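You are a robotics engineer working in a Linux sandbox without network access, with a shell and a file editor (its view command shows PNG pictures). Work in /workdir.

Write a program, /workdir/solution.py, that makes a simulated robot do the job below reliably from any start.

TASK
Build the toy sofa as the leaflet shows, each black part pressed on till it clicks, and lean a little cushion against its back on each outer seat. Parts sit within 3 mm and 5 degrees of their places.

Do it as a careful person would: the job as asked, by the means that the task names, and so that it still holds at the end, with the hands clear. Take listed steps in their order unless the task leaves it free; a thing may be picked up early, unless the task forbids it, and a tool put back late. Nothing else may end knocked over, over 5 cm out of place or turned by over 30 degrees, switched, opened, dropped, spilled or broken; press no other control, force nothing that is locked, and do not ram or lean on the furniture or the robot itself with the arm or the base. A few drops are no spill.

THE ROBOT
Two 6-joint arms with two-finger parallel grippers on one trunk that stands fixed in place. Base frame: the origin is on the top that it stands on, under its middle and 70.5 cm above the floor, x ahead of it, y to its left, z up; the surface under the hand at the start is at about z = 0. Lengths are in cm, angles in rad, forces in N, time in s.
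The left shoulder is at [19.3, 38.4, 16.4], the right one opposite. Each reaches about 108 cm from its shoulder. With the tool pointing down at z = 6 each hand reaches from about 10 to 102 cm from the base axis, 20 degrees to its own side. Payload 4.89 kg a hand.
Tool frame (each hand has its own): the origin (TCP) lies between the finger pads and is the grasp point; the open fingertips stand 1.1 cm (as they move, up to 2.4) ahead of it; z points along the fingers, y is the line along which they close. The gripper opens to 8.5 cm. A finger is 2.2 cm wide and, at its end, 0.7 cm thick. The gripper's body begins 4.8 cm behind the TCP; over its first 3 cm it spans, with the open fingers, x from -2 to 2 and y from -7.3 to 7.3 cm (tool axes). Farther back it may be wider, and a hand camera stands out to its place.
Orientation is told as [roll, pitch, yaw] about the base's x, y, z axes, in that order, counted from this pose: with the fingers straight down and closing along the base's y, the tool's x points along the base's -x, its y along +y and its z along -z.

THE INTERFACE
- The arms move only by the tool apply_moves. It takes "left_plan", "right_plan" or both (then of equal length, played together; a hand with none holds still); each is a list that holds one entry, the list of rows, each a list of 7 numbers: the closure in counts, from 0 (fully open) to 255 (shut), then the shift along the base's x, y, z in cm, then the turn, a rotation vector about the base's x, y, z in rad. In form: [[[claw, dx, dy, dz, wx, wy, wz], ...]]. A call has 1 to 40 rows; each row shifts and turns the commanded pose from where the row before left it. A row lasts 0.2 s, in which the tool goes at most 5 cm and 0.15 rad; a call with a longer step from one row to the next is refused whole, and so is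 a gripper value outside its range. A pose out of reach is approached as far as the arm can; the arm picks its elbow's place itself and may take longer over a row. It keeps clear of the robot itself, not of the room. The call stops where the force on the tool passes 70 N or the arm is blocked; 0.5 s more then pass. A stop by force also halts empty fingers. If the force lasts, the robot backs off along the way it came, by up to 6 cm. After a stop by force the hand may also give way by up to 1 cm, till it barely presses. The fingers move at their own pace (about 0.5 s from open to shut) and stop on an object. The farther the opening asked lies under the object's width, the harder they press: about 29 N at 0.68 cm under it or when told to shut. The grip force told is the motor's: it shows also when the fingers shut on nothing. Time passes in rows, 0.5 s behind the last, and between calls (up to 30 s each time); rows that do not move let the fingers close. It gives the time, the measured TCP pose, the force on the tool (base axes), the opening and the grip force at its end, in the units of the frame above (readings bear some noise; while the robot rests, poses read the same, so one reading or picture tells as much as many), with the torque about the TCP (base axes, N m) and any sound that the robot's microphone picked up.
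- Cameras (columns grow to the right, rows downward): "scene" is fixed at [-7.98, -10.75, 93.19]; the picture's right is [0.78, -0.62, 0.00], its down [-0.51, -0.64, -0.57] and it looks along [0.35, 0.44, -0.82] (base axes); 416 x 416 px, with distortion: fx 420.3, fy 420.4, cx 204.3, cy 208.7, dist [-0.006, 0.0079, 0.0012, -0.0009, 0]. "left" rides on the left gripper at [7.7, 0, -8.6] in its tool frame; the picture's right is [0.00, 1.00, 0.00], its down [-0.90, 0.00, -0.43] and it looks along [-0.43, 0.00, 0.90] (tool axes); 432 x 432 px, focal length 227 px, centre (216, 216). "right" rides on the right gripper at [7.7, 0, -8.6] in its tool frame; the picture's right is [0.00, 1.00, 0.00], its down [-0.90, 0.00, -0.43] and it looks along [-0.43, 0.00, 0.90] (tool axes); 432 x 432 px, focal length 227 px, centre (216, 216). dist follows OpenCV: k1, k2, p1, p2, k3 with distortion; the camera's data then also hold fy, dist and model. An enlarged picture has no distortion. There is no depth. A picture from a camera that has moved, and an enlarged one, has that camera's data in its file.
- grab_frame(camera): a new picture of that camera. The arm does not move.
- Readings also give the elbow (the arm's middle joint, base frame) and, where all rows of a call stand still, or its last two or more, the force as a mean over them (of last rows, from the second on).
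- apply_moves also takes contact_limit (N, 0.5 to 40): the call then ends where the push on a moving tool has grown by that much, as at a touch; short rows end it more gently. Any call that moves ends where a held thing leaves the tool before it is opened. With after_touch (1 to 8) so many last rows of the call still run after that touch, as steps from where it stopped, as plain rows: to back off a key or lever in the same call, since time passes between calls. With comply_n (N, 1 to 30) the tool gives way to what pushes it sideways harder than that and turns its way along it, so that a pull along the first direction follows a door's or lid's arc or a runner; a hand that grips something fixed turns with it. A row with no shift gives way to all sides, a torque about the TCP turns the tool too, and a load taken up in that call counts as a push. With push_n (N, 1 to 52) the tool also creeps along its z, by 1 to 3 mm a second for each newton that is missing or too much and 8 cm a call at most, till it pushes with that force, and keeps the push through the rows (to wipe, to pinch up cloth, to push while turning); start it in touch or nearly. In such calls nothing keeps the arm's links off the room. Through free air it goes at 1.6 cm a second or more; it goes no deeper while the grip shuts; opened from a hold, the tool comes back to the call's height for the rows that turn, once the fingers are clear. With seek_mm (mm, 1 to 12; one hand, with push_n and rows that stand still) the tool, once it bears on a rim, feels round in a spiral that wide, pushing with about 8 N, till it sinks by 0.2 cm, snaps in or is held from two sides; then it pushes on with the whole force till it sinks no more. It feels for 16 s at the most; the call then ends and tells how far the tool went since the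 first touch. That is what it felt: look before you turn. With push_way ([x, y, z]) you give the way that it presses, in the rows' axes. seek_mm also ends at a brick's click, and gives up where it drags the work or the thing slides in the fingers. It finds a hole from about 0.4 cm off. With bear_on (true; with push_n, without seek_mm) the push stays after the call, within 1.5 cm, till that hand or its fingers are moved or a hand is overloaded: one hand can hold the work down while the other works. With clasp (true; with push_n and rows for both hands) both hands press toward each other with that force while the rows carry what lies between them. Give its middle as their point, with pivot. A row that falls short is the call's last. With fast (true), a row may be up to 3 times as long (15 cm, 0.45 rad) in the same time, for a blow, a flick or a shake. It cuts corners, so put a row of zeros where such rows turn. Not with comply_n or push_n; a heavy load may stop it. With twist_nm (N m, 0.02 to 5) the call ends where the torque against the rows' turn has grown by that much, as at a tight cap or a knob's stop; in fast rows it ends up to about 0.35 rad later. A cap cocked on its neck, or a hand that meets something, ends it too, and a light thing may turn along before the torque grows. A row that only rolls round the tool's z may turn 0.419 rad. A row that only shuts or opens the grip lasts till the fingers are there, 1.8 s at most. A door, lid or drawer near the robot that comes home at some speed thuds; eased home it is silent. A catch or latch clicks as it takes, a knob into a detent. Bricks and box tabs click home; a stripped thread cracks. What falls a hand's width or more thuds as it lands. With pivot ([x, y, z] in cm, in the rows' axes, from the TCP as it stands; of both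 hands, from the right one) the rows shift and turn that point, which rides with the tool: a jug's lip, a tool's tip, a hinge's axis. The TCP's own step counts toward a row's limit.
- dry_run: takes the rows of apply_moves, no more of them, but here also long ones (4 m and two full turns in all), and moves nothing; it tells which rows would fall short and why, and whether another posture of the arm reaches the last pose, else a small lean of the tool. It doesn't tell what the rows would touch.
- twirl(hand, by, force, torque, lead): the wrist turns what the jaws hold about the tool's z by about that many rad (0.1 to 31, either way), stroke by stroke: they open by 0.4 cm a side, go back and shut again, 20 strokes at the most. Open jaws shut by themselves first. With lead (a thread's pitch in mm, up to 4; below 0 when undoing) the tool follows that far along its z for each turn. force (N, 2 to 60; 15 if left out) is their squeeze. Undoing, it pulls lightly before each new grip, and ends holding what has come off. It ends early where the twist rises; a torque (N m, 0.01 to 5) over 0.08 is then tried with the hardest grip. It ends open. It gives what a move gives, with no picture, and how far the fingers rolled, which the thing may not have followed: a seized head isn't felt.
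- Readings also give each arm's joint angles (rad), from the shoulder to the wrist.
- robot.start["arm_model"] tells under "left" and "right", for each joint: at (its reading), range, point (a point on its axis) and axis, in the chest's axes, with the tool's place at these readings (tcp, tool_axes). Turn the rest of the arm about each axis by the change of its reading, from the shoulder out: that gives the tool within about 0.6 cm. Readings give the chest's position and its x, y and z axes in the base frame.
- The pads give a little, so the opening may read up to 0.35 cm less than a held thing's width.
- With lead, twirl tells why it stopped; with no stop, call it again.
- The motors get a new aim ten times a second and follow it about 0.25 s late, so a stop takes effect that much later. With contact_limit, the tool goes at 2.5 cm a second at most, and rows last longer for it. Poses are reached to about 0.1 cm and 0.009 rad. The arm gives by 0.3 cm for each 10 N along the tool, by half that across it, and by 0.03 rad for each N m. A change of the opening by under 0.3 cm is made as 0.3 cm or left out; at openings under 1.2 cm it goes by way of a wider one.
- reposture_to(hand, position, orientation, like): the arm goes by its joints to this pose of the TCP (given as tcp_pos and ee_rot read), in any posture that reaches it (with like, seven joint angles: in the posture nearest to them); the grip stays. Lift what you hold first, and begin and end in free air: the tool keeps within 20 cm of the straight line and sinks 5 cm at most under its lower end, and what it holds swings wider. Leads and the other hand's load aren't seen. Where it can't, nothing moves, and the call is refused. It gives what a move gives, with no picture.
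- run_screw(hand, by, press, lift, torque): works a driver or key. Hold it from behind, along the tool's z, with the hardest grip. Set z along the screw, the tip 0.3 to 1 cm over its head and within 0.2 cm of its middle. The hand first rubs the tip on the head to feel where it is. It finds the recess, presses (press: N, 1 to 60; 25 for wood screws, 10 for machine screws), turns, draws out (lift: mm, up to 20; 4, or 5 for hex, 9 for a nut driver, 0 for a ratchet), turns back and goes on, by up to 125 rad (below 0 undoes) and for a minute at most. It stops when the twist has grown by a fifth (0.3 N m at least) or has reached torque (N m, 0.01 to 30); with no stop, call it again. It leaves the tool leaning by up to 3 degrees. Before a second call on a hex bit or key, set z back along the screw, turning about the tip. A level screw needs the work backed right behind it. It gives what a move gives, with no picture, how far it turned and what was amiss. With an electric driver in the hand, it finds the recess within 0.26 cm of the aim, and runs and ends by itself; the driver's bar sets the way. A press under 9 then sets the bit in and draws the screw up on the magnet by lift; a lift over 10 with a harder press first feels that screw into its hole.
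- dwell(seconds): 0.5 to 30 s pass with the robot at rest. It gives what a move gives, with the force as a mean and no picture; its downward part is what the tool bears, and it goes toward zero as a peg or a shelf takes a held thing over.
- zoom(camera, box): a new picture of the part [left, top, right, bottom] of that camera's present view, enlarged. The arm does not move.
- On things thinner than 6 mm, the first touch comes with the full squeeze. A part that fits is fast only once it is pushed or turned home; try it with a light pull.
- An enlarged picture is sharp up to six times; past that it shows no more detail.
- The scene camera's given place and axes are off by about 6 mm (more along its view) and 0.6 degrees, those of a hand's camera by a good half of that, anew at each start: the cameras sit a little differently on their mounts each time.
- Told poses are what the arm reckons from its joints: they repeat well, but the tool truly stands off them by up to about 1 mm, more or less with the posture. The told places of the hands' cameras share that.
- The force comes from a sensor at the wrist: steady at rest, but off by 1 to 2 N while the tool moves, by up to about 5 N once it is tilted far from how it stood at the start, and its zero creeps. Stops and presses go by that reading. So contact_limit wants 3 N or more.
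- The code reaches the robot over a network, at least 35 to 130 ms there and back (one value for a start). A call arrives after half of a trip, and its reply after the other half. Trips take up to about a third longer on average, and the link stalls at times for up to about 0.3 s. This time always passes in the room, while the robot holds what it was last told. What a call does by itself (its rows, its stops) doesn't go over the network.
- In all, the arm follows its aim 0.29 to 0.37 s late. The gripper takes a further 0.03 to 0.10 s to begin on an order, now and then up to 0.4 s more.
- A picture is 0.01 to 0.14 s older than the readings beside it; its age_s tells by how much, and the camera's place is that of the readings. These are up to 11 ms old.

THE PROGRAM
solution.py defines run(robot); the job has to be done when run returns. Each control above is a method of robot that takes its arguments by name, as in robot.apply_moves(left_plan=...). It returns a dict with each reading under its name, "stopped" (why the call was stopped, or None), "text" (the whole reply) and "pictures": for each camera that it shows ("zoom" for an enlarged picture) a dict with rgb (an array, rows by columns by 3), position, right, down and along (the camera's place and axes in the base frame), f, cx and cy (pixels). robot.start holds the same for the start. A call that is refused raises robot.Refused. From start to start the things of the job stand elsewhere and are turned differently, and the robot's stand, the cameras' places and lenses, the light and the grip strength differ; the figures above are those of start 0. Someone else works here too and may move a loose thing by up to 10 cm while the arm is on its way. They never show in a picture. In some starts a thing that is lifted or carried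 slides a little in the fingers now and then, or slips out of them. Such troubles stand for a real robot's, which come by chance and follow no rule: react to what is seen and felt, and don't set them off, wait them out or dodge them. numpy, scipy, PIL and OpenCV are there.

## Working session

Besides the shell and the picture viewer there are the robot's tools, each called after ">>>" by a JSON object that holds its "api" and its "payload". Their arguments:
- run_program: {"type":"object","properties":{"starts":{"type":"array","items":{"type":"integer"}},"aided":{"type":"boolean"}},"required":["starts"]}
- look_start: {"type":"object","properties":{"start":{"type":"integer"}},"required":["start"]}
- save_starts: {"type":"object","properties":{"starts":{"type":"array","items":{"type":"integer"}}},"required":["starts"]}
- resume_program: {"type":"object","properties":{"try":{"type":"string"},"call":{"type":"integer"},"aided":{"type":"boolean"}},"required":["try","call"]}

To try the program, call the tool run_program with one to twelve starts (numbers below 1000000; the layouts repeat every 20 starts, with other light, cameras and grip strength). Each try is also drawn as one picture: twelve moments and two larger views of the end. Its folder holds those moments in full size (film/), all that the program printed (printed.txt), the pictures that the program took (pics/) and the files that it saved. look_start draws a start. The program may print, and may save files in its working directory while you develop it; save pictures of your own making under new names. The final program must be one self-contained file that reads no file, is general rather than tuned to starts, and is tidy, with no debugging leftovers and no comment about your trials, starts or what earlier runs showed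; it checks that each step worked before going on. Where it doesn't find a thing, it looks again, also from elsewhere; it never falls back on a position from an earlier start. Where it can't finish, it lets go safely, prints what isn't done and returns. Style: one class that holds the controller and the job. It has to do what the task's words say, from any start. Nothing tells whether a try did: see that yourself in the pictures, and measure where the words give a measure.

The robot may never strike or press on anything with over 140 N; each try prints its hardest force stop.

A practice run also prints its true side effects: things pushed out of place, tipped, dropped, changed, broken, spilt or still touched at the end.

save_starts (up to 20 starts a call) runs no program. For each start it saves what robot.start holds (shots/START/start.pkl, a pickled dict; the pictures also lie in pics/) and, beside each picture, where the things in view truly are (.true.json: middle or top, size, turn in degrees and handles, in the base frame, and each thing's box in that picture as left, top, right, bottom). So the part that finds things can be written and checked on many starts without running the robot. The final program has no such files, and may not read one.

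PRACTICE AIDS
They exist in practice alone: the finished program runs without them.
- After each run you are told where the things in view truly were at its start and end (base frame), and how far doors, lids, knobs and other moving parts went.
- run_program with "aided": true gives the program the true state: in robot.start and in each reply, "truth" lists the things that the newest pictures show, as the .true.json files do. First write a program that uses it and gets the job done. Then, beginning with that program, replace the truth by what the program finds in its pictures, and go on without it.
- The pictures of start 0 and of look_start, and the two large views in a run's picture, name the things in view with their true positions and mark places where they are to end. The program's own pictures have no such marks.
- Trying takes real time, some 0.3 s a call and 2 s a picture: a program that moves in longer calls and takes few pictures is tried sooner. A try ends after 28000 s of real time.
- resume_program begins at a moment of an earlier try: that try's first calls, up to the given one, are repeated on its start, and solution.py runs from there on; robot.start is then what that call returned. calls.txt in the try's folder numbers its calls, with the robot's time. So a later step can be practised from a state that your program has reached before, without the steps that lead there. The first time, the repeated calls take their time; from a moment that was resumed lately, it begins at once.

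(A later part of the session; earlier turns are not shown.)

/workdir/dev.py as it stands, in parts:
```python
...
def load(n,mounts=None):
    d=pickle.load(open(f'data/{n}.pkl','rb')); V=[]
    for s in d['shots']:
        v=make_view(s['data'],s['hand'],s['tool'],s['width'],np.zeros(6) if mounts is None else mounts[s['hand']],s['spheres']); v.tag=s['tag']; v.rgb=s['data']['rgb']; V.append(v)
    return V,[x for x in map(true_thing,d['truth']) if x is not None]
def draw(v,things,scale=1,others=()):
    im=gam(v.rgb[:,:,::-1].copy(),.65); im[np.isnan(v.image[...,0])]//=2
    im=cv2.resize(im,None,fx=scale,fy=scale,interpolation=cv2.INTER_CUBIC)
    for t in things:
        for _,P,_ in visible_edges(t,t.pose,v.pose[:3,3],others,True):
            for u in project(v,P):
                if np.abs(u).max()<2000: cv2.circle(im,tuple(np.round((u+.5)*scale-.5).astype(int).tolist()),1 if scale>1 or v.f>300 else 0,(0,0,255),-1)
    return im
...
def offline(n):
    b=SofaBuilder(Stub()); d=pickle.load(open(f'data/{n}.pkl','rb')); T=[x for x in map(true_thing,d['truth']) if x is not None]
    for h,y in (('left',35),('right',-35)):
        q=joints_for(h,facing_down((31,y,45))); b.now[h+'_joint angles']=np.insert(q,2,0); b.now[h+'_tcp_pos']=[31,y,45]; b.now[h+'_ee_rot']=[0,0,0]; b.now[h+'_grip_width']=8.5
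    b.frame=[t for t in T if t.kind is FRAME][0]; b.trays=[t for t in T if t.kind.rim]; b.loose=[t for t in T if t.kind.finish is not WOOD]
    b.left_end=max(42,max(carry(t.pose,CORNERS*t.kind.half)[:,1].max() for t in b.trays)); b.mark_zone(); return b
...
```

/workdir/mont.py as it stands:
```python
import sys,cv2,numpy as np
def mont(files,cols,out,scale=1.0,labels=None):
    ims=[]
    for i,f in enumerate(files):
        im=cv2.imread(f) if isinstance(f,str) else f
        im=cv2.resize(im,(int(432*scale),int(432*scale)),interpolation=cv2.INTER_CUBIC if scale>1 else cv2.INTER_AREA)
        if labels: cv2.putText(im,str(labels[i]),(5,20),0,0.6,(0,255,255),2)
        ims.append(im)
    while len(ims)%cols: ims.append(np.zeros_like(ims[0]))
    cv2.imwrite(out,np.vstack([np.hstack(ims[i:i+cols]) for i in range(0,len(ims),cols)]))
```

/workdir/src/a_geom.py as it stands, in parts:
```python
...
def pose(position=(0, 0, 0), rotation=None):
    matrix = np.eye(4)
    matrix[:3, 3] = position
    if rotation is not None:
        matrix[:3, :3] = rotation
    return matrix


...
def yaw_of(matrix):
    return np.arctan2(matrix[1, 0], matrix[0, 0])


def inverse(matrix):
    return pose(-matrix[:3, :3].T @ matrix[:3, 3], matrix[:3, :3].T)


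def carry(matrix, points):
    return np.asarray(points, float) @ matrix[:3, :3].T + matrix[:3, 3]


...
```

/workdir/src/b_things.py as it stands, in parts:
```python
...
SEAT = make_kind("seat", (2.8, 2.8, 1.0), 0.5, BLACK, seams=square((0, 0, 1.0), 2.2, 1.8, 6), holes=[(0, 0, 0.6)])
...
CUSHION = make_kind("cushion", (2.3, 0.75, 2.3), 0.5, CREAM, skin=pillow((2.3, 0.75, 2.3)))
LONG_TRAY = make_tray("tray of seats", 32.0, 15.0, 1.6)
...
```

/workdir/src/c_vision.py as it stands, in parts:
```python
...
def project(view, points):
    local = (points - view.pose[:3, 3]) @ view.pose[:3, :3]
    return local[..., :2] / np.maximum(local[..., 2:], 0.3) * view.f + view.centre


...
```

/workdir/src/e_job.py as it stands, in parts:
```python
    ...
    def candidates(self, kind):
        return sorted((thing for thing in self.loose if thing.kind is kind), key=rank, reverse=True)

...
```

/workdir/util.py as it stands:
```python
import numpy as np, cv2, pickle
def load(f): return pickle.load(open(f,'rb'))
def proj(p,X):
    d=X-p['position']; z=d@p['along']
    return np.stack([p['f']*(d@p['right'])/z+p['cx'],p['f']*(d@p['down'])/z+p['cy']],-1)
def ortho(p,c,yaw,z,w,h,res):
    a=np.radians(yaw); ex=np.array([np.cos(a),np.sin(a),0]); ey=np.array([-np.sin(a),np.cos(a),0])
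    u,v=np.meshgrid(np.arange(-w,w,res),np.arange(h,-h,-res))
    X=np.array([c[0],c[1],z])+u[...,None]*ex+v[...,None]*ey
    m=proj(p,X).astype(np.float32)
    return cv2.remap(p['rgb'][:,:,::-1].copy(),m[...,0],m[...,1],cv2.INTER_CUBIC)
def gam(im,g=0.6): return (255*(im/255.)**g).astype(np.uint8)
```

```bash
cd /workdir; cat src/e_job.py
```

```text
    # ------------------------------------------------------------ the frame

    def frame_corners(self):
        return np.vstack([carry(place, CORNERS * (half + 0.8)) for place, half in boxes_of(self.frame)])

    def find_frame(self):
        """Looks over the table from high up till the frame shows."""
        views = []
        for hand, x, y in (("left", 30, 35), ("right", 32, 12), ("right", 32, -12), ("right", 44, 8),
                           ("left", 40, 30), ("right", 24, 2), ("right", 44, -16)):
            if self.travel(hand, facing_down((x, y, 38), pitch=0.1)):
                views.append(self.picture(hand))
            if len(views) < 3:
                continue
            frame = make_thing(FRAME, resting(FRAME, 2))
            found = sweep(frame, views, grid((12, -25), (52, 62), 0.6), np.arange(44) * np.pi / 44, probe=0.55)
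            log("frame search", [(round(s, 2), p[:2, 3]) for s, p in found[:2]])  #DBG
            if found and found[0][0] > (0.8 if len(views) < 6 else 0.7):
                self.frame = make_thing(FRAME, found[0][1])
                self.left_end = max(self.left_end, self.frame.pose[1, 3] + 38)
                self.mark_zone()
                return
        raise RuntimeError("the frame was not found")

    def place_frame(self, views, within):
        """Finds the frame anew, in any turn, within some distance of where it was; whether it showed."""
        centre = self.frame.pose[:2, 3]
        others = self.others(self.frame) if not self.held else bodies_of([self.held.part])
        yaws = np.arange(0, 2 * np.pi if self.frame.riders else np.pi, np.pi / 48)
        found = sweep(self.frame, views, grid(centre - within, centre + within, 0.5), yaws, others, probe=0.45)
        results = []
        for (_, place), turn in itertools.product(found[:2], (0, np.pi)):
            trial = Record(kind=FRAME, pose=place @ flat_pose(0, 0, 0, turn), riders=self.frame.riders)
            results.append(fit(trial, views, (1, 1, 0.4, 0.01, 0.01, 0.1), others, reach=0.8))
        log("place frame", [round(s, 2) for s, _ in found[:2]], [round(r.share, 2) for r in results])  #DBG
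        best = max(results, key=lambda result: result.share, default=None)
        if best is None or best.share < 0.6:
            return False
        self.frame.pose = flat_pose(*best.pose[:2, 3], FRAME.level, yaw_of(best.pose))
        return True

    def calibrate(self, hand):
        """Measures how a hand's camera sits on its mount, from pictures of the frame from four sides."""
        self.park(other_hand(hand), self.frame_corners())
        views, first = [], yaw_of(self.tool(hand) @ pose(rotation=FINGERS_DOWN))
        for quarter, distance, end in ((0, 32, 0), (1, 18, 1), (2, 28, 0), (3, 18, -1)):
            yaw = first + quarter * np.pi / 2
            points = carry(self.frame.pose, CORNERS * (4.5, 5.5, 1) + (7.5 * end, 0, 0) if end else CORNERS * (14, 8, 1))
            view = self.look(hand, points, distance, -0.3 * np.array([np.cos(yaw), np.sin(yaw)]), facing_down(UP, yaw))
            if view is None:
                continue
            views.append(view)
            if len(views) == 1 and not self.place_frame(views, 3 if not self.mount[other_hand(hand)].any() else 1.5):
                break
            result = fit(self.frame, views, (1, 1, 0.02, 0.002, 0.002, 0.1), reach=0.9, mount=self.mount[hand])
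            self.frame.pose = flat_pose(*result.pose[:2, 3], FRAME.level, yaw_of(result.pose))
            log("calib", hand, result.share, result.pose[:3, 3], np.degrees(yaw_of(result.pose)), self.mount[hand][:3], np.degrees(self.mount[hand][3:]))  #DBG
        shares = [fit(self.frame, [view], [1e-3] * 6, reach=0.2).share for view in views]
        log("calib shares", shares)  #DBG
        if len(views) < 2 or min(shares) < 0.5:
            self.mount[hand][:] = 0
            raise RuntimeError(f"the {hand} camera's pictures of the frame do not agree")

    def check_frame(self, view):
        """Measures the frame in a picture; None if too little of it shows, else whether it is about where it was."""
        others = self.others(self.frame)
        result = fit(self.frame, [view], (0.4, 0.4, 0.03, 0.003, 0.003, 0.04), others, reach=0.6)
        log("check frame", result.count, round(result.share, 2), (result.pose - self.frame.pose)[:3, 3], np.degrees(apart(result.pose, self.frame.pose)[1]), result.doubt[[0, 1, 5]])  #DBG
        if result.count < 45:
            return None
        if result.share > 0.6:
            self.frame.pose = flat_pose(*result.pose[:2, 3], FRAME.level, yaw_of(result.pose))
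        return result.share > 0.6

    def measure_frame(self, hand, like=None):
        """Measures where the frame is now; if it has been moved, looks for it."""
        view = self.look(hand, self.frame_corners(), 27, like=like)
        if view is not None and self.check_frame(view):
            return
        for slant in ((0, 0), (-0.3, 0.2), (0.2, -0.3)):
            view = self.look(hand, carry(self.frame.pose, CORNERS * (20, 17, 1)), 42, slant)
            if view is not None and self.place_frame([view], 12):
                self.mark_zone()
                view = self.look(hand, self.frame_corners(), 27, like=like)
                if view is not None and self.check_frame(view):
                    return
        raise RuntimeError("the frame does not show where it was")

    # ------------------------------------------------------------ loose parts and trays

    def wanted(self, kind):
        """How many parts of a kind should lie loose."""
        return PARTS[kind.name].count - sum(rider.kind is kind for rider, _ in self.frame.riders)

    def candidates(self, kind):
        return sorted((thing for thing in self.loose if thing.kind is kind), key=rank, reverse=True)

    def missing(self):
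        return [entry.kind for entry in PARTS.values() if self.wanted(entry.kind) > len(self.candidates(entry.kind))]

    def take_stock(self, views, centre, reach):
        """Brings the list of loose parts up to date with what the views show round the centre."""
        spots = grid(centre[:2] - reach, centre[:2] + reach, 0.3)
        spots = spots[shown(views, np.c_[spots, np.full(len(spots), 2.0)])]
        kinds = [entry.kind for entry in PARTS.values() if self.wanted(entry.kind)]
        built = bodies_of([self.frame])
        found = [thing for thing in find_parts(views, spots, kinds, built) if thing.score > 0.45]
        found = sorted(found, key=rank, reverse=True)
        rivals = [[other for other in found[:k] if overlap(thing, other)] for k, thing in enumerate(found)]
        found = [thing for thing, better in zip(found, rivals) if len(better) < 3 and all(
            rank(other) < rank(thing) + 0.2 for other in better)]
        for thing in found:
            settle(thing, views, built)
        unseen = [thing for thing in self.loose if (np.abs(thing.pose[:2, 3] - centre[:2]) > reach - 0.5).any()
                  or shown(views, carry(thing.pose, CORNERS * thing.kind.half)).mean() < 0.8]
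        self.loose = []
        for thing in sorted(found + unseen, key=rank, reverse=True):
            fixed = [make_thing(kind, place) for kind, place in built]
            if thing.score > 0.6 and not any(overlap(thing, other) for other in self.loose + fixed):
                self.loose.append(thing)
        log("stock", centre[:2], *["%s%d(%.1f,%.1f,%.1f)%.2f" % (t.kind.name[:2], np.abs(t.pose[2, :3]).argmax(), *t.pose[:3, 3], t.score) for t in self.loose])  #DBG

    def find_tray(self, kind, views, contents):
        """Finds a tray round the parts that are likely to lie in it."""
        places = [thing.pose[:2, 3] for part in contents for thing in self.candidates(part)[:self.wanted(part)]]
        if not places:
            return
        centre, tray, others = np.median(places, 0), make_thing(kind, resting(kind, 2)), self.others(None)
        found = sweep(tray, views, grid(centre - 8, centre + 8, 0.3), np.arange(100) * np.pi / 100, others)
        log("tray", [(round(s, 2), p[:2, 3], np.degrees(yaw_of(p))) for s, p in found[:2]])  #DBG
        if found and found[0][0] > 0.25:
            tray.pose = found[0][1]
            self.trays = [other for other in self.trays if other.kind is not kind] + [tray]

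    def survey(self):
        """Looks at the table on both sides of the frame."""
        views = []
        for offset, reach in ((-22, (20, 15)), (29, (22, 21))):
            centre = np.array([31 if offset < 0 else 22, self.frame.pose[1, 3] + offset, 1.0])
            for slant in ((-0.25, 0.15), (0.2, -0.2)):
                view = self.look_with_any(centre + CORNERS * (*reach, 0), 40, slant)
                views += [view] if view is not None else []
            if views:
                self.take_stock(views, centre, np.array(reach) + 4)
        self.find_tray(LONG_TRAY, views, [SEAT])
        self.find_tray(WIDE_TRAY, views, [BACK, ROLL])
        for tray in self.trays:
            self.left_end = max(self.left_end, carry(tray.pose, CORNERS * tray.kind.half)[:, 1].max())
        self.search(np.array([12, self.frame.pose[1, 3] + 20, 0]), views)

    def search(self, near, views=()):
        """Looks over the table, from a place outward, till no part is missing."""
        cells = grid((-7, self.frame.pose[1, 3] - 36), (50, self.left_end + 7), 3)
        cells = np.c_[cells, np.full(len(cells), 2.0)]
        bases = np.array([shoulder_of(hand) for hand in HANDS] + [UP])[:, :2]
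        cells = cells[np.linalg.norm(cells[:, None, :2] - bases, axis=2).min(1) > 9]
        views = list(views)
        for _ in range(14):
            self.mark_zone()
            if views:
                cells = cells[~shown(views, cells[:, None] + ring(0, 4, 6)[0]).all(1)]
            if not self.missing() or not len(cells):
                return
            cell = cells[np.linalg.norm(cells - near, axis=1).argmin()]
            distances = np.linalg.norm(cells - cell, axis=1)
            centre = cells[distances < 10].mean(0)
            cells = cells[distances > 5]
            log("search for", [k.name for k in self.missing()], centre)  #DBG
            view = self.look_with_any(centre + CORNERS * (15, 15, 0), 36)
            if view is not None:
                views.append(view)
                self.take_stock([view], centre, np.array([17, 17]))

    def inspect(self, kind, near=None):
        """A loose part of this kind, measured from two sides, with its pose's z toward its top."""
        for _ in range(5):
            if not self.candidates(kind):
                self.search(self.frame.pose[:3, 3] if near is None else near)
            choices = self.candidates(kind)[:self.wanted(kind)]
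            if not choices:
                break
            guess = choices[0] if near is None else min(choices, key=lambda thing: np.linalg.norm(thing.pose[:3, 3] - near))
            near = guess.pose[:3, 3]
            level = [axis for axis in np.argsort(kind.half) if abs(guess.pose[2, axis]) < 0.7]
            across = guess.pose[:2, 2 if 2 in level else level[0]]
            points = carry(guess.pose, CORNERS * (kind.half + 3))
            views = [self.look_with_any(points, 22 + kind.half.max(), side * across) for side in (0.6, -0.6)]
            views = [view for view in views if view is not None]
            if not views:
                self.loose = [thing for thing in self.loose if thing is not guess]
                continue
            self.take_stock(views, near, np.array([6, 6]))
            for part in self.candidates(kind):
                if np.linalg.norm(part.pose[:3, 3] - near) < 2:
                    part.pose, proof = right_way_up(part, views, self.others(part))
                    log("inspected", kind.name, part.pose[:3, 3], "top", part.pose[:3, 2], "x", part.pose[:3, 0], "proof", proof, "score", part.score)  #DBG
                    self.mark_zone()
                    return part
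            self.search(near)
        raise RuntimeError(f"no loose {kind.name} was found")

    # ------------------------------------------------------------ choosing a grasp

    def transfers(self, part, start, targets, hands=HANDS):
        """The ways to take a part from its start to one of the targets in one grasp, the best first."""
        known, boxes = grasps(part.kind.name), self.obstacles(part)
        at_start = known.costs + grasp_costs(part.kind, start, boxes)
        options = []
        for target in targets:
            costs = at_start + 1.5 * grasp_costs(part.kind, target, boxes)
            for family in np.unique(known.families[np.isfinite(costs)]):
                best = np.where(known.families == family, costs, np.inf).argmin()
                for hand in hands:
                    ends = [joints_for(hand, place @ known.tools[best]) for place in (start, target)]
                    if all(angles is not None for angles in ends):
                        strain = sum(max(abs(angles[2] - 1.7) - 0.6, 0) + max(abs(angles[4] - 1.57) - 0.6, 0) for angles in ends)
                        turning = np.abs(ends[0] - ends[1]).sum() + np.abs(ends[0] - self.joints(hand)).sum()
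                        options.append(Record(cost=costs[best] + strain + 0.03 * turning, hand=hand, target=target,
                                              grasp=known.tools[best], width=known.widths[best], part=part))
        resting_arm = {}
        for option in sorted(options, key=lambda option: option.cost):
            hand, take, leave = option.hand, start @ option.grasp, option.target @ option.grasp
            if hand not in resting_arm:
                places = self.parking_places(other_hand(hand), [start[:3, 3], option.target[:3, 3]])
                resting_arm[hand] = self.body(other_hand(hand), joints_for(other_hand(hand), places[0]) if places else None)
            poses = [[tool, backed(tool, 1.5), backed(tool, 3.5), backed(tool, HOVER), shifted(tool, LIFT * UP)]
                     for tool in (take, leave)]
            if all(self.is_clear(hand, tools, option.width + PLAY, boxes, other=resting_arm[hand]) for tools in poses):
                held = Record(part=part, in_tool=inverse(option.grasp))
                way = self.route(hand, joints_for(hand, poses[0][-1]), poses[1][-1], option.width, boxes, held, resting_arm[hand])
                if way is not None:
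                    option.onward = [take, poses[0][-1]] + way + [leave]
                    yield option

    def free_places(self, part, rotations):
        """Poses in which a part could be set down in a tray, the roomiest first."""
        boxes = [box for box in self.obstacles(part) if box[0][2, 3] + box[1][2] > TRAY_FLOOR + 0.2]
        spots = [carry(tray.pose, (x, y, 0)) for tray in self.trays for x in np.arange(-8, 9, 4) for y in (-3, 0, 3)]
        spots = np.array(spots + [part.pose[:3, 3]]) * (1, 1, 0)
        room = np.minimum(box_distance(spots + UP, boxes), 6) - 0.03 * np.linalg.norm(spots - part.pose[:3, 3], axis=1)
        filling = box_spheres(part.kind.half)
        for spot in spots[np.argsort(-room)]:
            in_tray = any(box_distance(spot + tray.pose[2, 3] * UP, [(tray.pose, tray.kind.half)]) < 0 for tray in self.trays)
            places = [flat_pose(*spot[:2], TRAY_FLOOR * in_tray + height_of(part.kind, rotation), yaw) @ pose(rotation=rotation)
                      for rotation in rotations for yaw in np.arange(12) * np.pi / 6]
            yield [place for place in places
                   if (box_distance(carry(place, filling[:, :3]), boxes) - filling[:, 3]).min() > 1.0]

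    def plans(self, part, targets):
        """Transfers straight to the targets; then to places on the way, from which the part is taken anew."""
        yield from itertools.islice(self.transfers(part, part.pose, targets), 8)
        if part.pose[2, 2] > -0.7:
            for places in self.free_places(part, [np.eye(3)]):
                for option in itertools.islice(self.transfers(part, part.pose, places), 3):
                    if next(self.transfers(part, option.target, targets), None) is not None:
                        yield option
        upright = np.abs(part.pose[2, :3]).argmax()
        rotations = [resting(part.kind, axis)[:3, :3] for axis in np.argsort(part.kind.half)[:2] if axis != 2]
        rotations = [spin((turn, 0, 0)) @ rotation for rotation in rotations for turn in (0, np.pi)]
        for places in self.free_places(part, rotations):
            places = [place for place in places if upright == 2 or apart(place, part.pose)[0] > 2]
            yield from itertools.islice(self.transfers(part, part.pose, places), 3)

    # ------------------------------------------------------------ taking and leaving parts

    def take(self, part, targets):
        """Picks a part up for one of the targets or for a place on the way; gives the plan."""
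        for plan in itertools.islice(self.plans(part, targets), 25):
            hand = plan.hand
            self.park(other_hand(hand), [part.pose[:3, 3], plan.target[:3, 3]])
            self.opening[hand] = min(plan.width + 3, FULL_OPENING)
            if self.travel(hand, backed(part.pose @ plan.grasp, HOVER), plan.onward):
                break
        else:
            raise RuntimeError(f"no way was found to take the {part.kind.name}")
        log("plan", hand, "cost", plan.cost, "width", plan.width, "grasp", plan.grasp[:3, 3], plan.grasp[:3, 2], "tilts", tilt_of(part.pose @ plan.grasp), tilt_of(plan.target @ plan.grasp), "to", plan.target[:3, 3])  #DBG
        view = self.picture(hand, carry(part.pose, CORNERS * (part.kind.half + 1.5)))
        result = fit(part, [view], (0.3, 0.3, 0.05, 0.01, 0.01, 0.05), self.others(part), reach=0.5)
        log("hover", result.count, result.share, (result.pose - part.pose)[:3, 3], np.degrees(apart(result.pose, part.pose)[1]))  #DBG
        if result.share < 0.5:
            raise RuntimeError(f"the {part.kind.name} is no longer where it was")
        part.pose = result.pose
        grip = part.pose @ plan.grasp
        self.opening[hand] = min(plan.width + PLAY, FULL_OPENING)
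        self.move(hand, backed(grip, 4.0), rest=2)
        stopped = self.follow(hand, line(self.tool(hand), grip, 0.5), rest=1, contact_limit=7)
        if stopped and apart(self.tool(hand), grip)[0] > 0.35:
            raise RuntimeError(f"the fingers touched something before they were round the {part.kind.name}")
        self.set_opening(hand, max(plan.width - 1.0, 0))
        log("gripped", self.width(hand), self.now[hand + "_finger_force"], self.now[hand + "_wrist_force"], (self.tool(hand) - grip)[:3, 3])  #DBG
        if not -0.55 < self.width(hand) - plan.width < 0.3:
            raise RuntimeError(f"the fingers did not close on the {part.kind.name} as planned")
        self.held = Record(part=part, hand=hand, width=plan.width, in_tool=inverse(self.tool(hand)) @ part.pose)
        self.loose = [thing for thing in self.loose if thing is not part]
        self.move(hand, shifted(self.tool(hand), LIFT * UP), step=1.0)
        self.check_hold()
        return plan

    def check_hold(self, view=None):
        """Checks that the part is still between the fingers and, given a picture, measures how it sits there."""
        held = self.held
        if self.width(held.hand) < held.width - 0.6:
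            raise RuntimeError(f"the {held.part.kind.name} slipped out of the fingers")
        if view is None:
            return
        tool, others = self.tool(held.hand), self.others(held.part)
        trials = [fit(held.part, [view], (loose, 0.08, loose, 0.02, loose / 3, 0.02), others, reach, tool[:3, :3])
                  for loose, reach in ((0.15, 0.35), (0.8, 1.0))]
        result = trials[trials[1].share > trials[0].share + 0.05]
        change = inverse(tool) @ result.pose @ inverse(held.in_tool)  #DBG
        log("in hand", result.count, [round(t.share, 2) for t in trials], (inverse(tool) @ result.pose - held.in_tool)[:3, 3], np.degrees(spin_of(change[:3, :3])), result.doubt, self.width(held.hand))  #DBG
        if result.share > 0.5:
            held.in_tool = inverse(tool) @ result.pose

    def held_corners(self):
        part = self.held.part
        return carry(self.tool(self.held.hand) @ self.held.in_tool, CORNERS * (part.kind.half + 1))

    def lower(self, target, limit=5.0, beyond=0.3):
        """Lowers the held part to its target till it touches; gives how far above the target it is then."""
        hand, goal = self.held.hand, target @ inverse(self.held.in_tool)
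        self.move(hand, shifted(goal, 1.8 * UP), rest=2)
        stopped = self.follow(hand, line(self.tool(hand), shifted(goal, -beyond * UP), 0.2), rest=1, contact_limit=limit)
        self.check_hold()
        log("lowered", (self.tool(hand) - goal)[:3, 3], self.now[hand + "_wrist_force"], stopped)  #DBG
        return self.tool(hand)[2, 3] - goal[2, 3]

    def let_go(self):
        """Opens the fingers a little and draws them back."""
        held = self.held
        held.part.pose = self.tool(held.hand) @ held.in_tool
        self.set_opening(held.hand, held.width + PLAY)
        self.held = None
        self.move(held.hand, backed(self.tool(held.hand), HOVER - 1), step=1.0)

    def carry_over(self, target):
        hand = self.held.hand
        if not self.travel(hand, shifted(target @ inverse(self.held.in_tool), LIFT * UP)):
            raise RuntimeError(f"no way was found to carry the {self.held.part.kind.name}")
        self.check_hold()

    def set_down(self, target):
        """Sets the held part down in a tray."""
        part, hand = self.held.part, self.held.hand
        self.carry_over(target)
        self.check_hold(self.picture(hand, self.held_corners()))
        self.lower(target, 4.0, 0.6)
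        self.let_go()
        part.pose = target
        self.loose.append(part)

    def bring(self, seat):
        """Brings the held part over its seat on the frame, measuring both on the way; gives its target."""
        hand = self.held.hand
        self.measure_frame(hand, like=self.frame.pose @ seat @ inverse(self.held.in_tool))
        for _ in range(3):
            self.carry_over(self.frame.pose @ seat)
            self.check_hold(self.picture(hand, self.held_corners()))
            before = self.frame.pose
            if self.check_frame(self.picture(hand, self.frame_corners())) is False:
                self.measure_frame(hand)
            if apart(self.frame.pose @ seat, before @ seat)[0] < 0.6:
                return self.frame.pose @ seat
        raise RuntimeError("the frame does not hold still")

    def press(self, hand, part, seat):
        """Presses on a part with the shut fingers till it clicks."""
        target = self.frame.pose @ seat
        top = carry(target, (0, 0, part.kind.half[2]))
        self.opening[hand] = 0.0
        for x in part.kind.press_at:
            spot = top + x * target[:3, 0]
            tools = [facing_down(UP, yaw_of(target) + k * np.pi / 2, pitch) for pitch in (0, 0.2, -0.2) for k in range(4)]
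            tools = [pose(spot - tip_reach(0) * tool[:3, 2], tool[:3, :3]) for tool in tools]
            tools.sort(key=lambda tool: apart(tool, self.tool(hand))[1] + 8 * tilt_of(tool))
            if not any(self.is_clear(hand, [shifted(tool, 0.3 * UP)], 0, self.obstacles())
                       and self.travel(hand, shifted(tool, 3.5 * UP), [tool]) for tool in tools):
                continue
            start = self.tool(hand)
            self.follow(hand, line(start, shifted(start, -4.0 * UP), 0.3), contact_limit=5)
            log("press touch", self.tool(hand)[2, 3] - start[2, 3] + 3.5)  #DBG
            for force in (15, 25, 35, 45, 52):
                if "snap" not in self.heard:
                    self.follow(hand, [], rest=5, push_n=force, push_way=[0, 0, -1])
                    log("press", force, self.tool(hand)[2, 3] - start[2, 3] + 3.5, self.now[hand + "_wrist_force"], self.heard)  #DBG
            self.move(hand, start, step=1.0)
            if "snap" in self.heard:
                return True
        return False

    def push_on(self, seat):
        """Sets the held black part on its pegs and presses it home."""
        part, hand = self.held.part, self.held.hand
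        target = self.bring(seat)
        self.heard = ""
        if self.lower(target, 8.0) > 0.6:
            self.follow(hand, [], rest=4, push_n=15, push_way=[0, 0, -1], seek_mm=5)
            log("seek", self.now["text"][:300])  #DBG
        self.let_go()
        self.frame.riders.append((part, seat))
        if "snap" not in self.heard and not self.press(hand, part, seat):
            self.frame.riders.pop()
            raise RuntimeError(f"the {part.kind.name} did not click")

    def lean_on(self, seat):
        """Stands the held cushion on a seat, against the back."""
        part = self.held.part
        self.lower(self.bring(seat), 3.0)
        self.let_go()
        self.frame.riders.append((part, seat))

    # ------------------------------------------------------------ the job

    def do_step(self, kind, seats):
        near = None
        for _ in range(4):
            part = self.inspect(kind, near)
            targets = [self.frame.pose @ seat for seat in seats]
            plan = self.take(part, targets)
            for seat, target in zip(seats, targets):
                if target is plan.target:
                    return self.lean_on(seat) if kind is CUSHION else self.push_on(seat)
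            self.set_down(plan.target)
            near = plan.target[:3, 3]
        raise RuntimeError(f"the {kind.name} could not be turned for its place")

    def build(self):
        for hand in HANDS:
            tool = self.tool(hand)
            self.move(hand, shifted(tool, (-3, 0, max(38 - tool[2, 3], 0))), step=4)
        self.find_frame()
        for hand in HANDS:
            self.calibrate(hand)
        self.survey()
        for name, kind, seats in STEPS:
            checkpoint(self, name)  #DBG
            self.do_step(kind, seats)
        for hand in HANDS:
            self.park(hand, self.frame_corners())


def run(robot):
    return debug_run(robot)  #DBG
    SofaBuilder(robot).build()
```

```bash
cd /workdir; kill -- -$(cat /tmp/bash_jobs.1000/6faf45a4f7dd/pid); cat > t9.py <<'E'
exec(open('dev.py').read())
for n in range(20):
    b=offline(n); T=[t for t in b.trays if t.kind is LONG_TRAY][0]
    print(n,T.pose[:2,3],round(np.degrees(yaw_of(T.pose))),*[(c.kind.name[:2],(inverse(T.pose)@c.pose)[:3,3],round(np.degrees(yaw_of(inverse(T.pose)@c.pose)))) for c in b.candidates(CUSHION)], np.array([(inverse(T.pose)@c.pose)[0,3] for c in b.candidates(SEAT)]))
V,T=load(4); print([v.tag for v in V])
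E
python3 t9.py
```

```text
0 [35.  12.8] 0 ('cu', array([12.5,  3.7,  1.4]), -90) ('cu', array([12.5, -3.7,  1.4]), -90) [-11.6  -2.9   5.8]
1 [ 30.  -22.2] 0 ('cu', array([12.5,  3.7,  1.4]), -90) ('cu', array([12.5, -3.7,  1.4]), -90) [-11.6  -2.9   5.8]
2 [ 30.  -22.2] 0 ('cu', array([12.5,  3.7,  1.4]), -90) ('cu', array([12.5, -3.7,  1.4]), -90) [-10.9  -2.1   5.8]
3 [ 30.8 -21.6] -1 ('cu', array([12.54,  3.82,  1.4 ]), -90) ('cu', array([12.56, -3.58,  1.4 ]), -90) [-10.14  -2.93   6.56]
4 [ 34.7 -21.2] 1 ('cu', array([12.46,  3.58,  1.4 ]), -90) ('cu', array([12.44, -3.82,  1.4 ]), -90) [-11.63  -2.88   5.77]
5 [ 35.  -17.2] 0 ('cu', array([12.5,  3.7,  1.4]), -90) ('cu', array([12.5, -3.7,  1.4]), -90) [-11.6  -2.9   5.8]
6 [ 35.  -22.2] 0 ('cu', array([12.5,  3.7,  1.4]), -90) ('cu', array([12.5, -3.7,  1.4]), -90) [-11.2  -2.2   5.8]
7 [29.2 20. ] 5 ('cu', array([12.47,  3.73,  1.4 ]), -90) ('cu', array([12.52, -3.71,  1.4 ]), -90) [-11.57  -2.89   5.8 ]
8 [ 30.  -22.2] 0 ('cu', array([12.5,  3.7,  1.4]), -90) ('cu', array([12.5, -3.7,  1.4]), -90) [-11.6  -2.9   5.8]
9 [ 34.7 -16. ] 4 ('cu', array([12.58,  3.63,  1.4 ]), -91) ('cu', array([12.47, -3.78,  1.4 ]), -91) [-11.39  -2.9    5.82]
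10 [ 29.5 -19.4] -5 ('cu', array([12.53,  3.61,  1.4 ]), -90) ('cu', array([12.47, -3.73,  1.4 ]), -90) [-11.63  -2.84   5.84]
11 [ 35.3 -16.3] -4 ('cu', array([12.57,  3.69,  1.4 ]), -90) ('cu', array([12.58, -3.63,  1.4 ]), -90) [-11.08  -2.9    6.01]
12 [34.5  3.5] 0 ('cu', array([12.5,  3.7,  1.4]), -90) ('cu', array([12.5, -3.7,  1.4]), -90) [-11.6  -2.9   5.8]
13 [ 35.1 -14. ] 8 ('cu', array([12.45,  3.8 ,  1.4 ]), -90) ('cu', array([12.52, -3.58,  1.4 ]), -90) [-11.62  -2.93   5.77]
14 [36.1 23.9] -1 ('cu', array([12.54,  3.72,  1.4 ]), -90) ('cu', array([12.57, -3.68,  1.4 ]), -90) [-11.58  -2.82   5.83]
15 [ 28.9 -21.9] 1 ('cu', array([12.57,  3.68,  1.4 ]), -90) ('cu', array([12.54, -3.72,  1.4 ]), -90) [ -2.88   6.04 -11.53]
16 [ 35.  -17.2] 0 ('cu', array([12.5,  3.7,  1.4]), -90) ('cu', array([12.5, -3.7,  1.4]), -90) [-10.8  -2.9   5.8]
17 [30.  17.8] 0 ('cu', array([12.5,  3.7,  1.4]), -90) ('cu', array([12.5, -3.7,  1.4]), -90) [-11.6  -2.9   5.8]
18 [ 35.  -14.7] -9 ('cu', array([12.48,  3.7 ,  1.4 ]), -90) ('cu', array([12.53, -3.69,  1.4 ]), -90) [-11.12  -2.87   5.79]
19 [ 29.5 -22.3] 0 ('cu', array([12.4,  3.7,  1.4]), -90) ('cu', array([12.5, -3.7,  1.4]), -90) [-11.6  -3.1   5.8]
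['survey', 'survey', 'survey', 'survey', 'survey', 'survey', 'survey', ('toy cushion', [47.2, -24.8, 2.8]), ('toy cushion', [47.2, -24.8, 2.8]), ('toy sofa seat', [23.1, -22.8, 1.5]), ('toy sofa seat', [23.1, -22.8, 1.5]), ('toy sofa seat', [40.5, -22.6, 1.5]), ('toy sofa seat', [40.5, -22.6, 1.5]), ('toy sofa seat', [31.8, -19.9, 1.5]), ('toy sofa seat', [31.8, -19.9, 1.5]), ('toy cushion', [47.1, -17.4, 2.8]), ('toy cushion', [47.1, -17.4, 2.8]), ('toy sofa frame', [37.0, -1.6, 1.8]), ('toy sofa frame', [37.0, -1.6, 1.8]), ('toy sofa arm', [26.7, 16.9, 2.8]), ('toy sofa arm', [26.7, 16.9, 2.8]), ('toy head roll', [27.9, 24.1, 1.7]), ('toy head roll', [27.9, 24.1, 1.7]), ('toy sofa back', [33.2, 27.1, 4.2]), ('toy sofa back', [33.2, 27.1, 4.2]), ('toy sofa arm', [22.3, 29.5, 1.6]), ('toy sofa arm', [22.3, 29.5, 1.6])]
```

```bash
cd /workdir; cat > t9.py <<'E'
exec(open('dev.py').read())
mounts=pickle.load(open('data/mounts.pkl','rb')); ims=[]
for n in (4,11):
    V,T=load(n,mounts[n]); tray=[t for t in T if t.kind is LONG_TRAY][0]
    for v in V:
        if v.tag[0]=='toy cushion' and len(ims)<(3 if n==4 else 6):
            im=draw(v,[t for t in T if t.kind is CUSHION],1)
            for x in (-1.45,-.85,.85,1.45):
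                for p in np.linspace((12.5+x,-6.5,.3),(12.5+x,6.5,.3),27):
                    cv2.circle(im,tuple(np.round(project(v,carry(tray.pose,p))).astype(int).tolist()),1,(255,0,0),-1)
            ims.append(im); print(v.pose[:3,3]-tray.pose[:3,3])
cv2.imwrite('v/a.png',np.vstack([np.hstack(ims[:3]),np.hstack(ims[3:])]))
E
python3 t9.py
```

```text
[ 8.53  3.92 22.12]
[ 12.36 -11.94  22.06]
[ 5.7  -1.24 22.08]
[18.53  1.99 22.82]
[ 3.41 -7.14 22.78]
[ 7.32  9.95 22.82]
```

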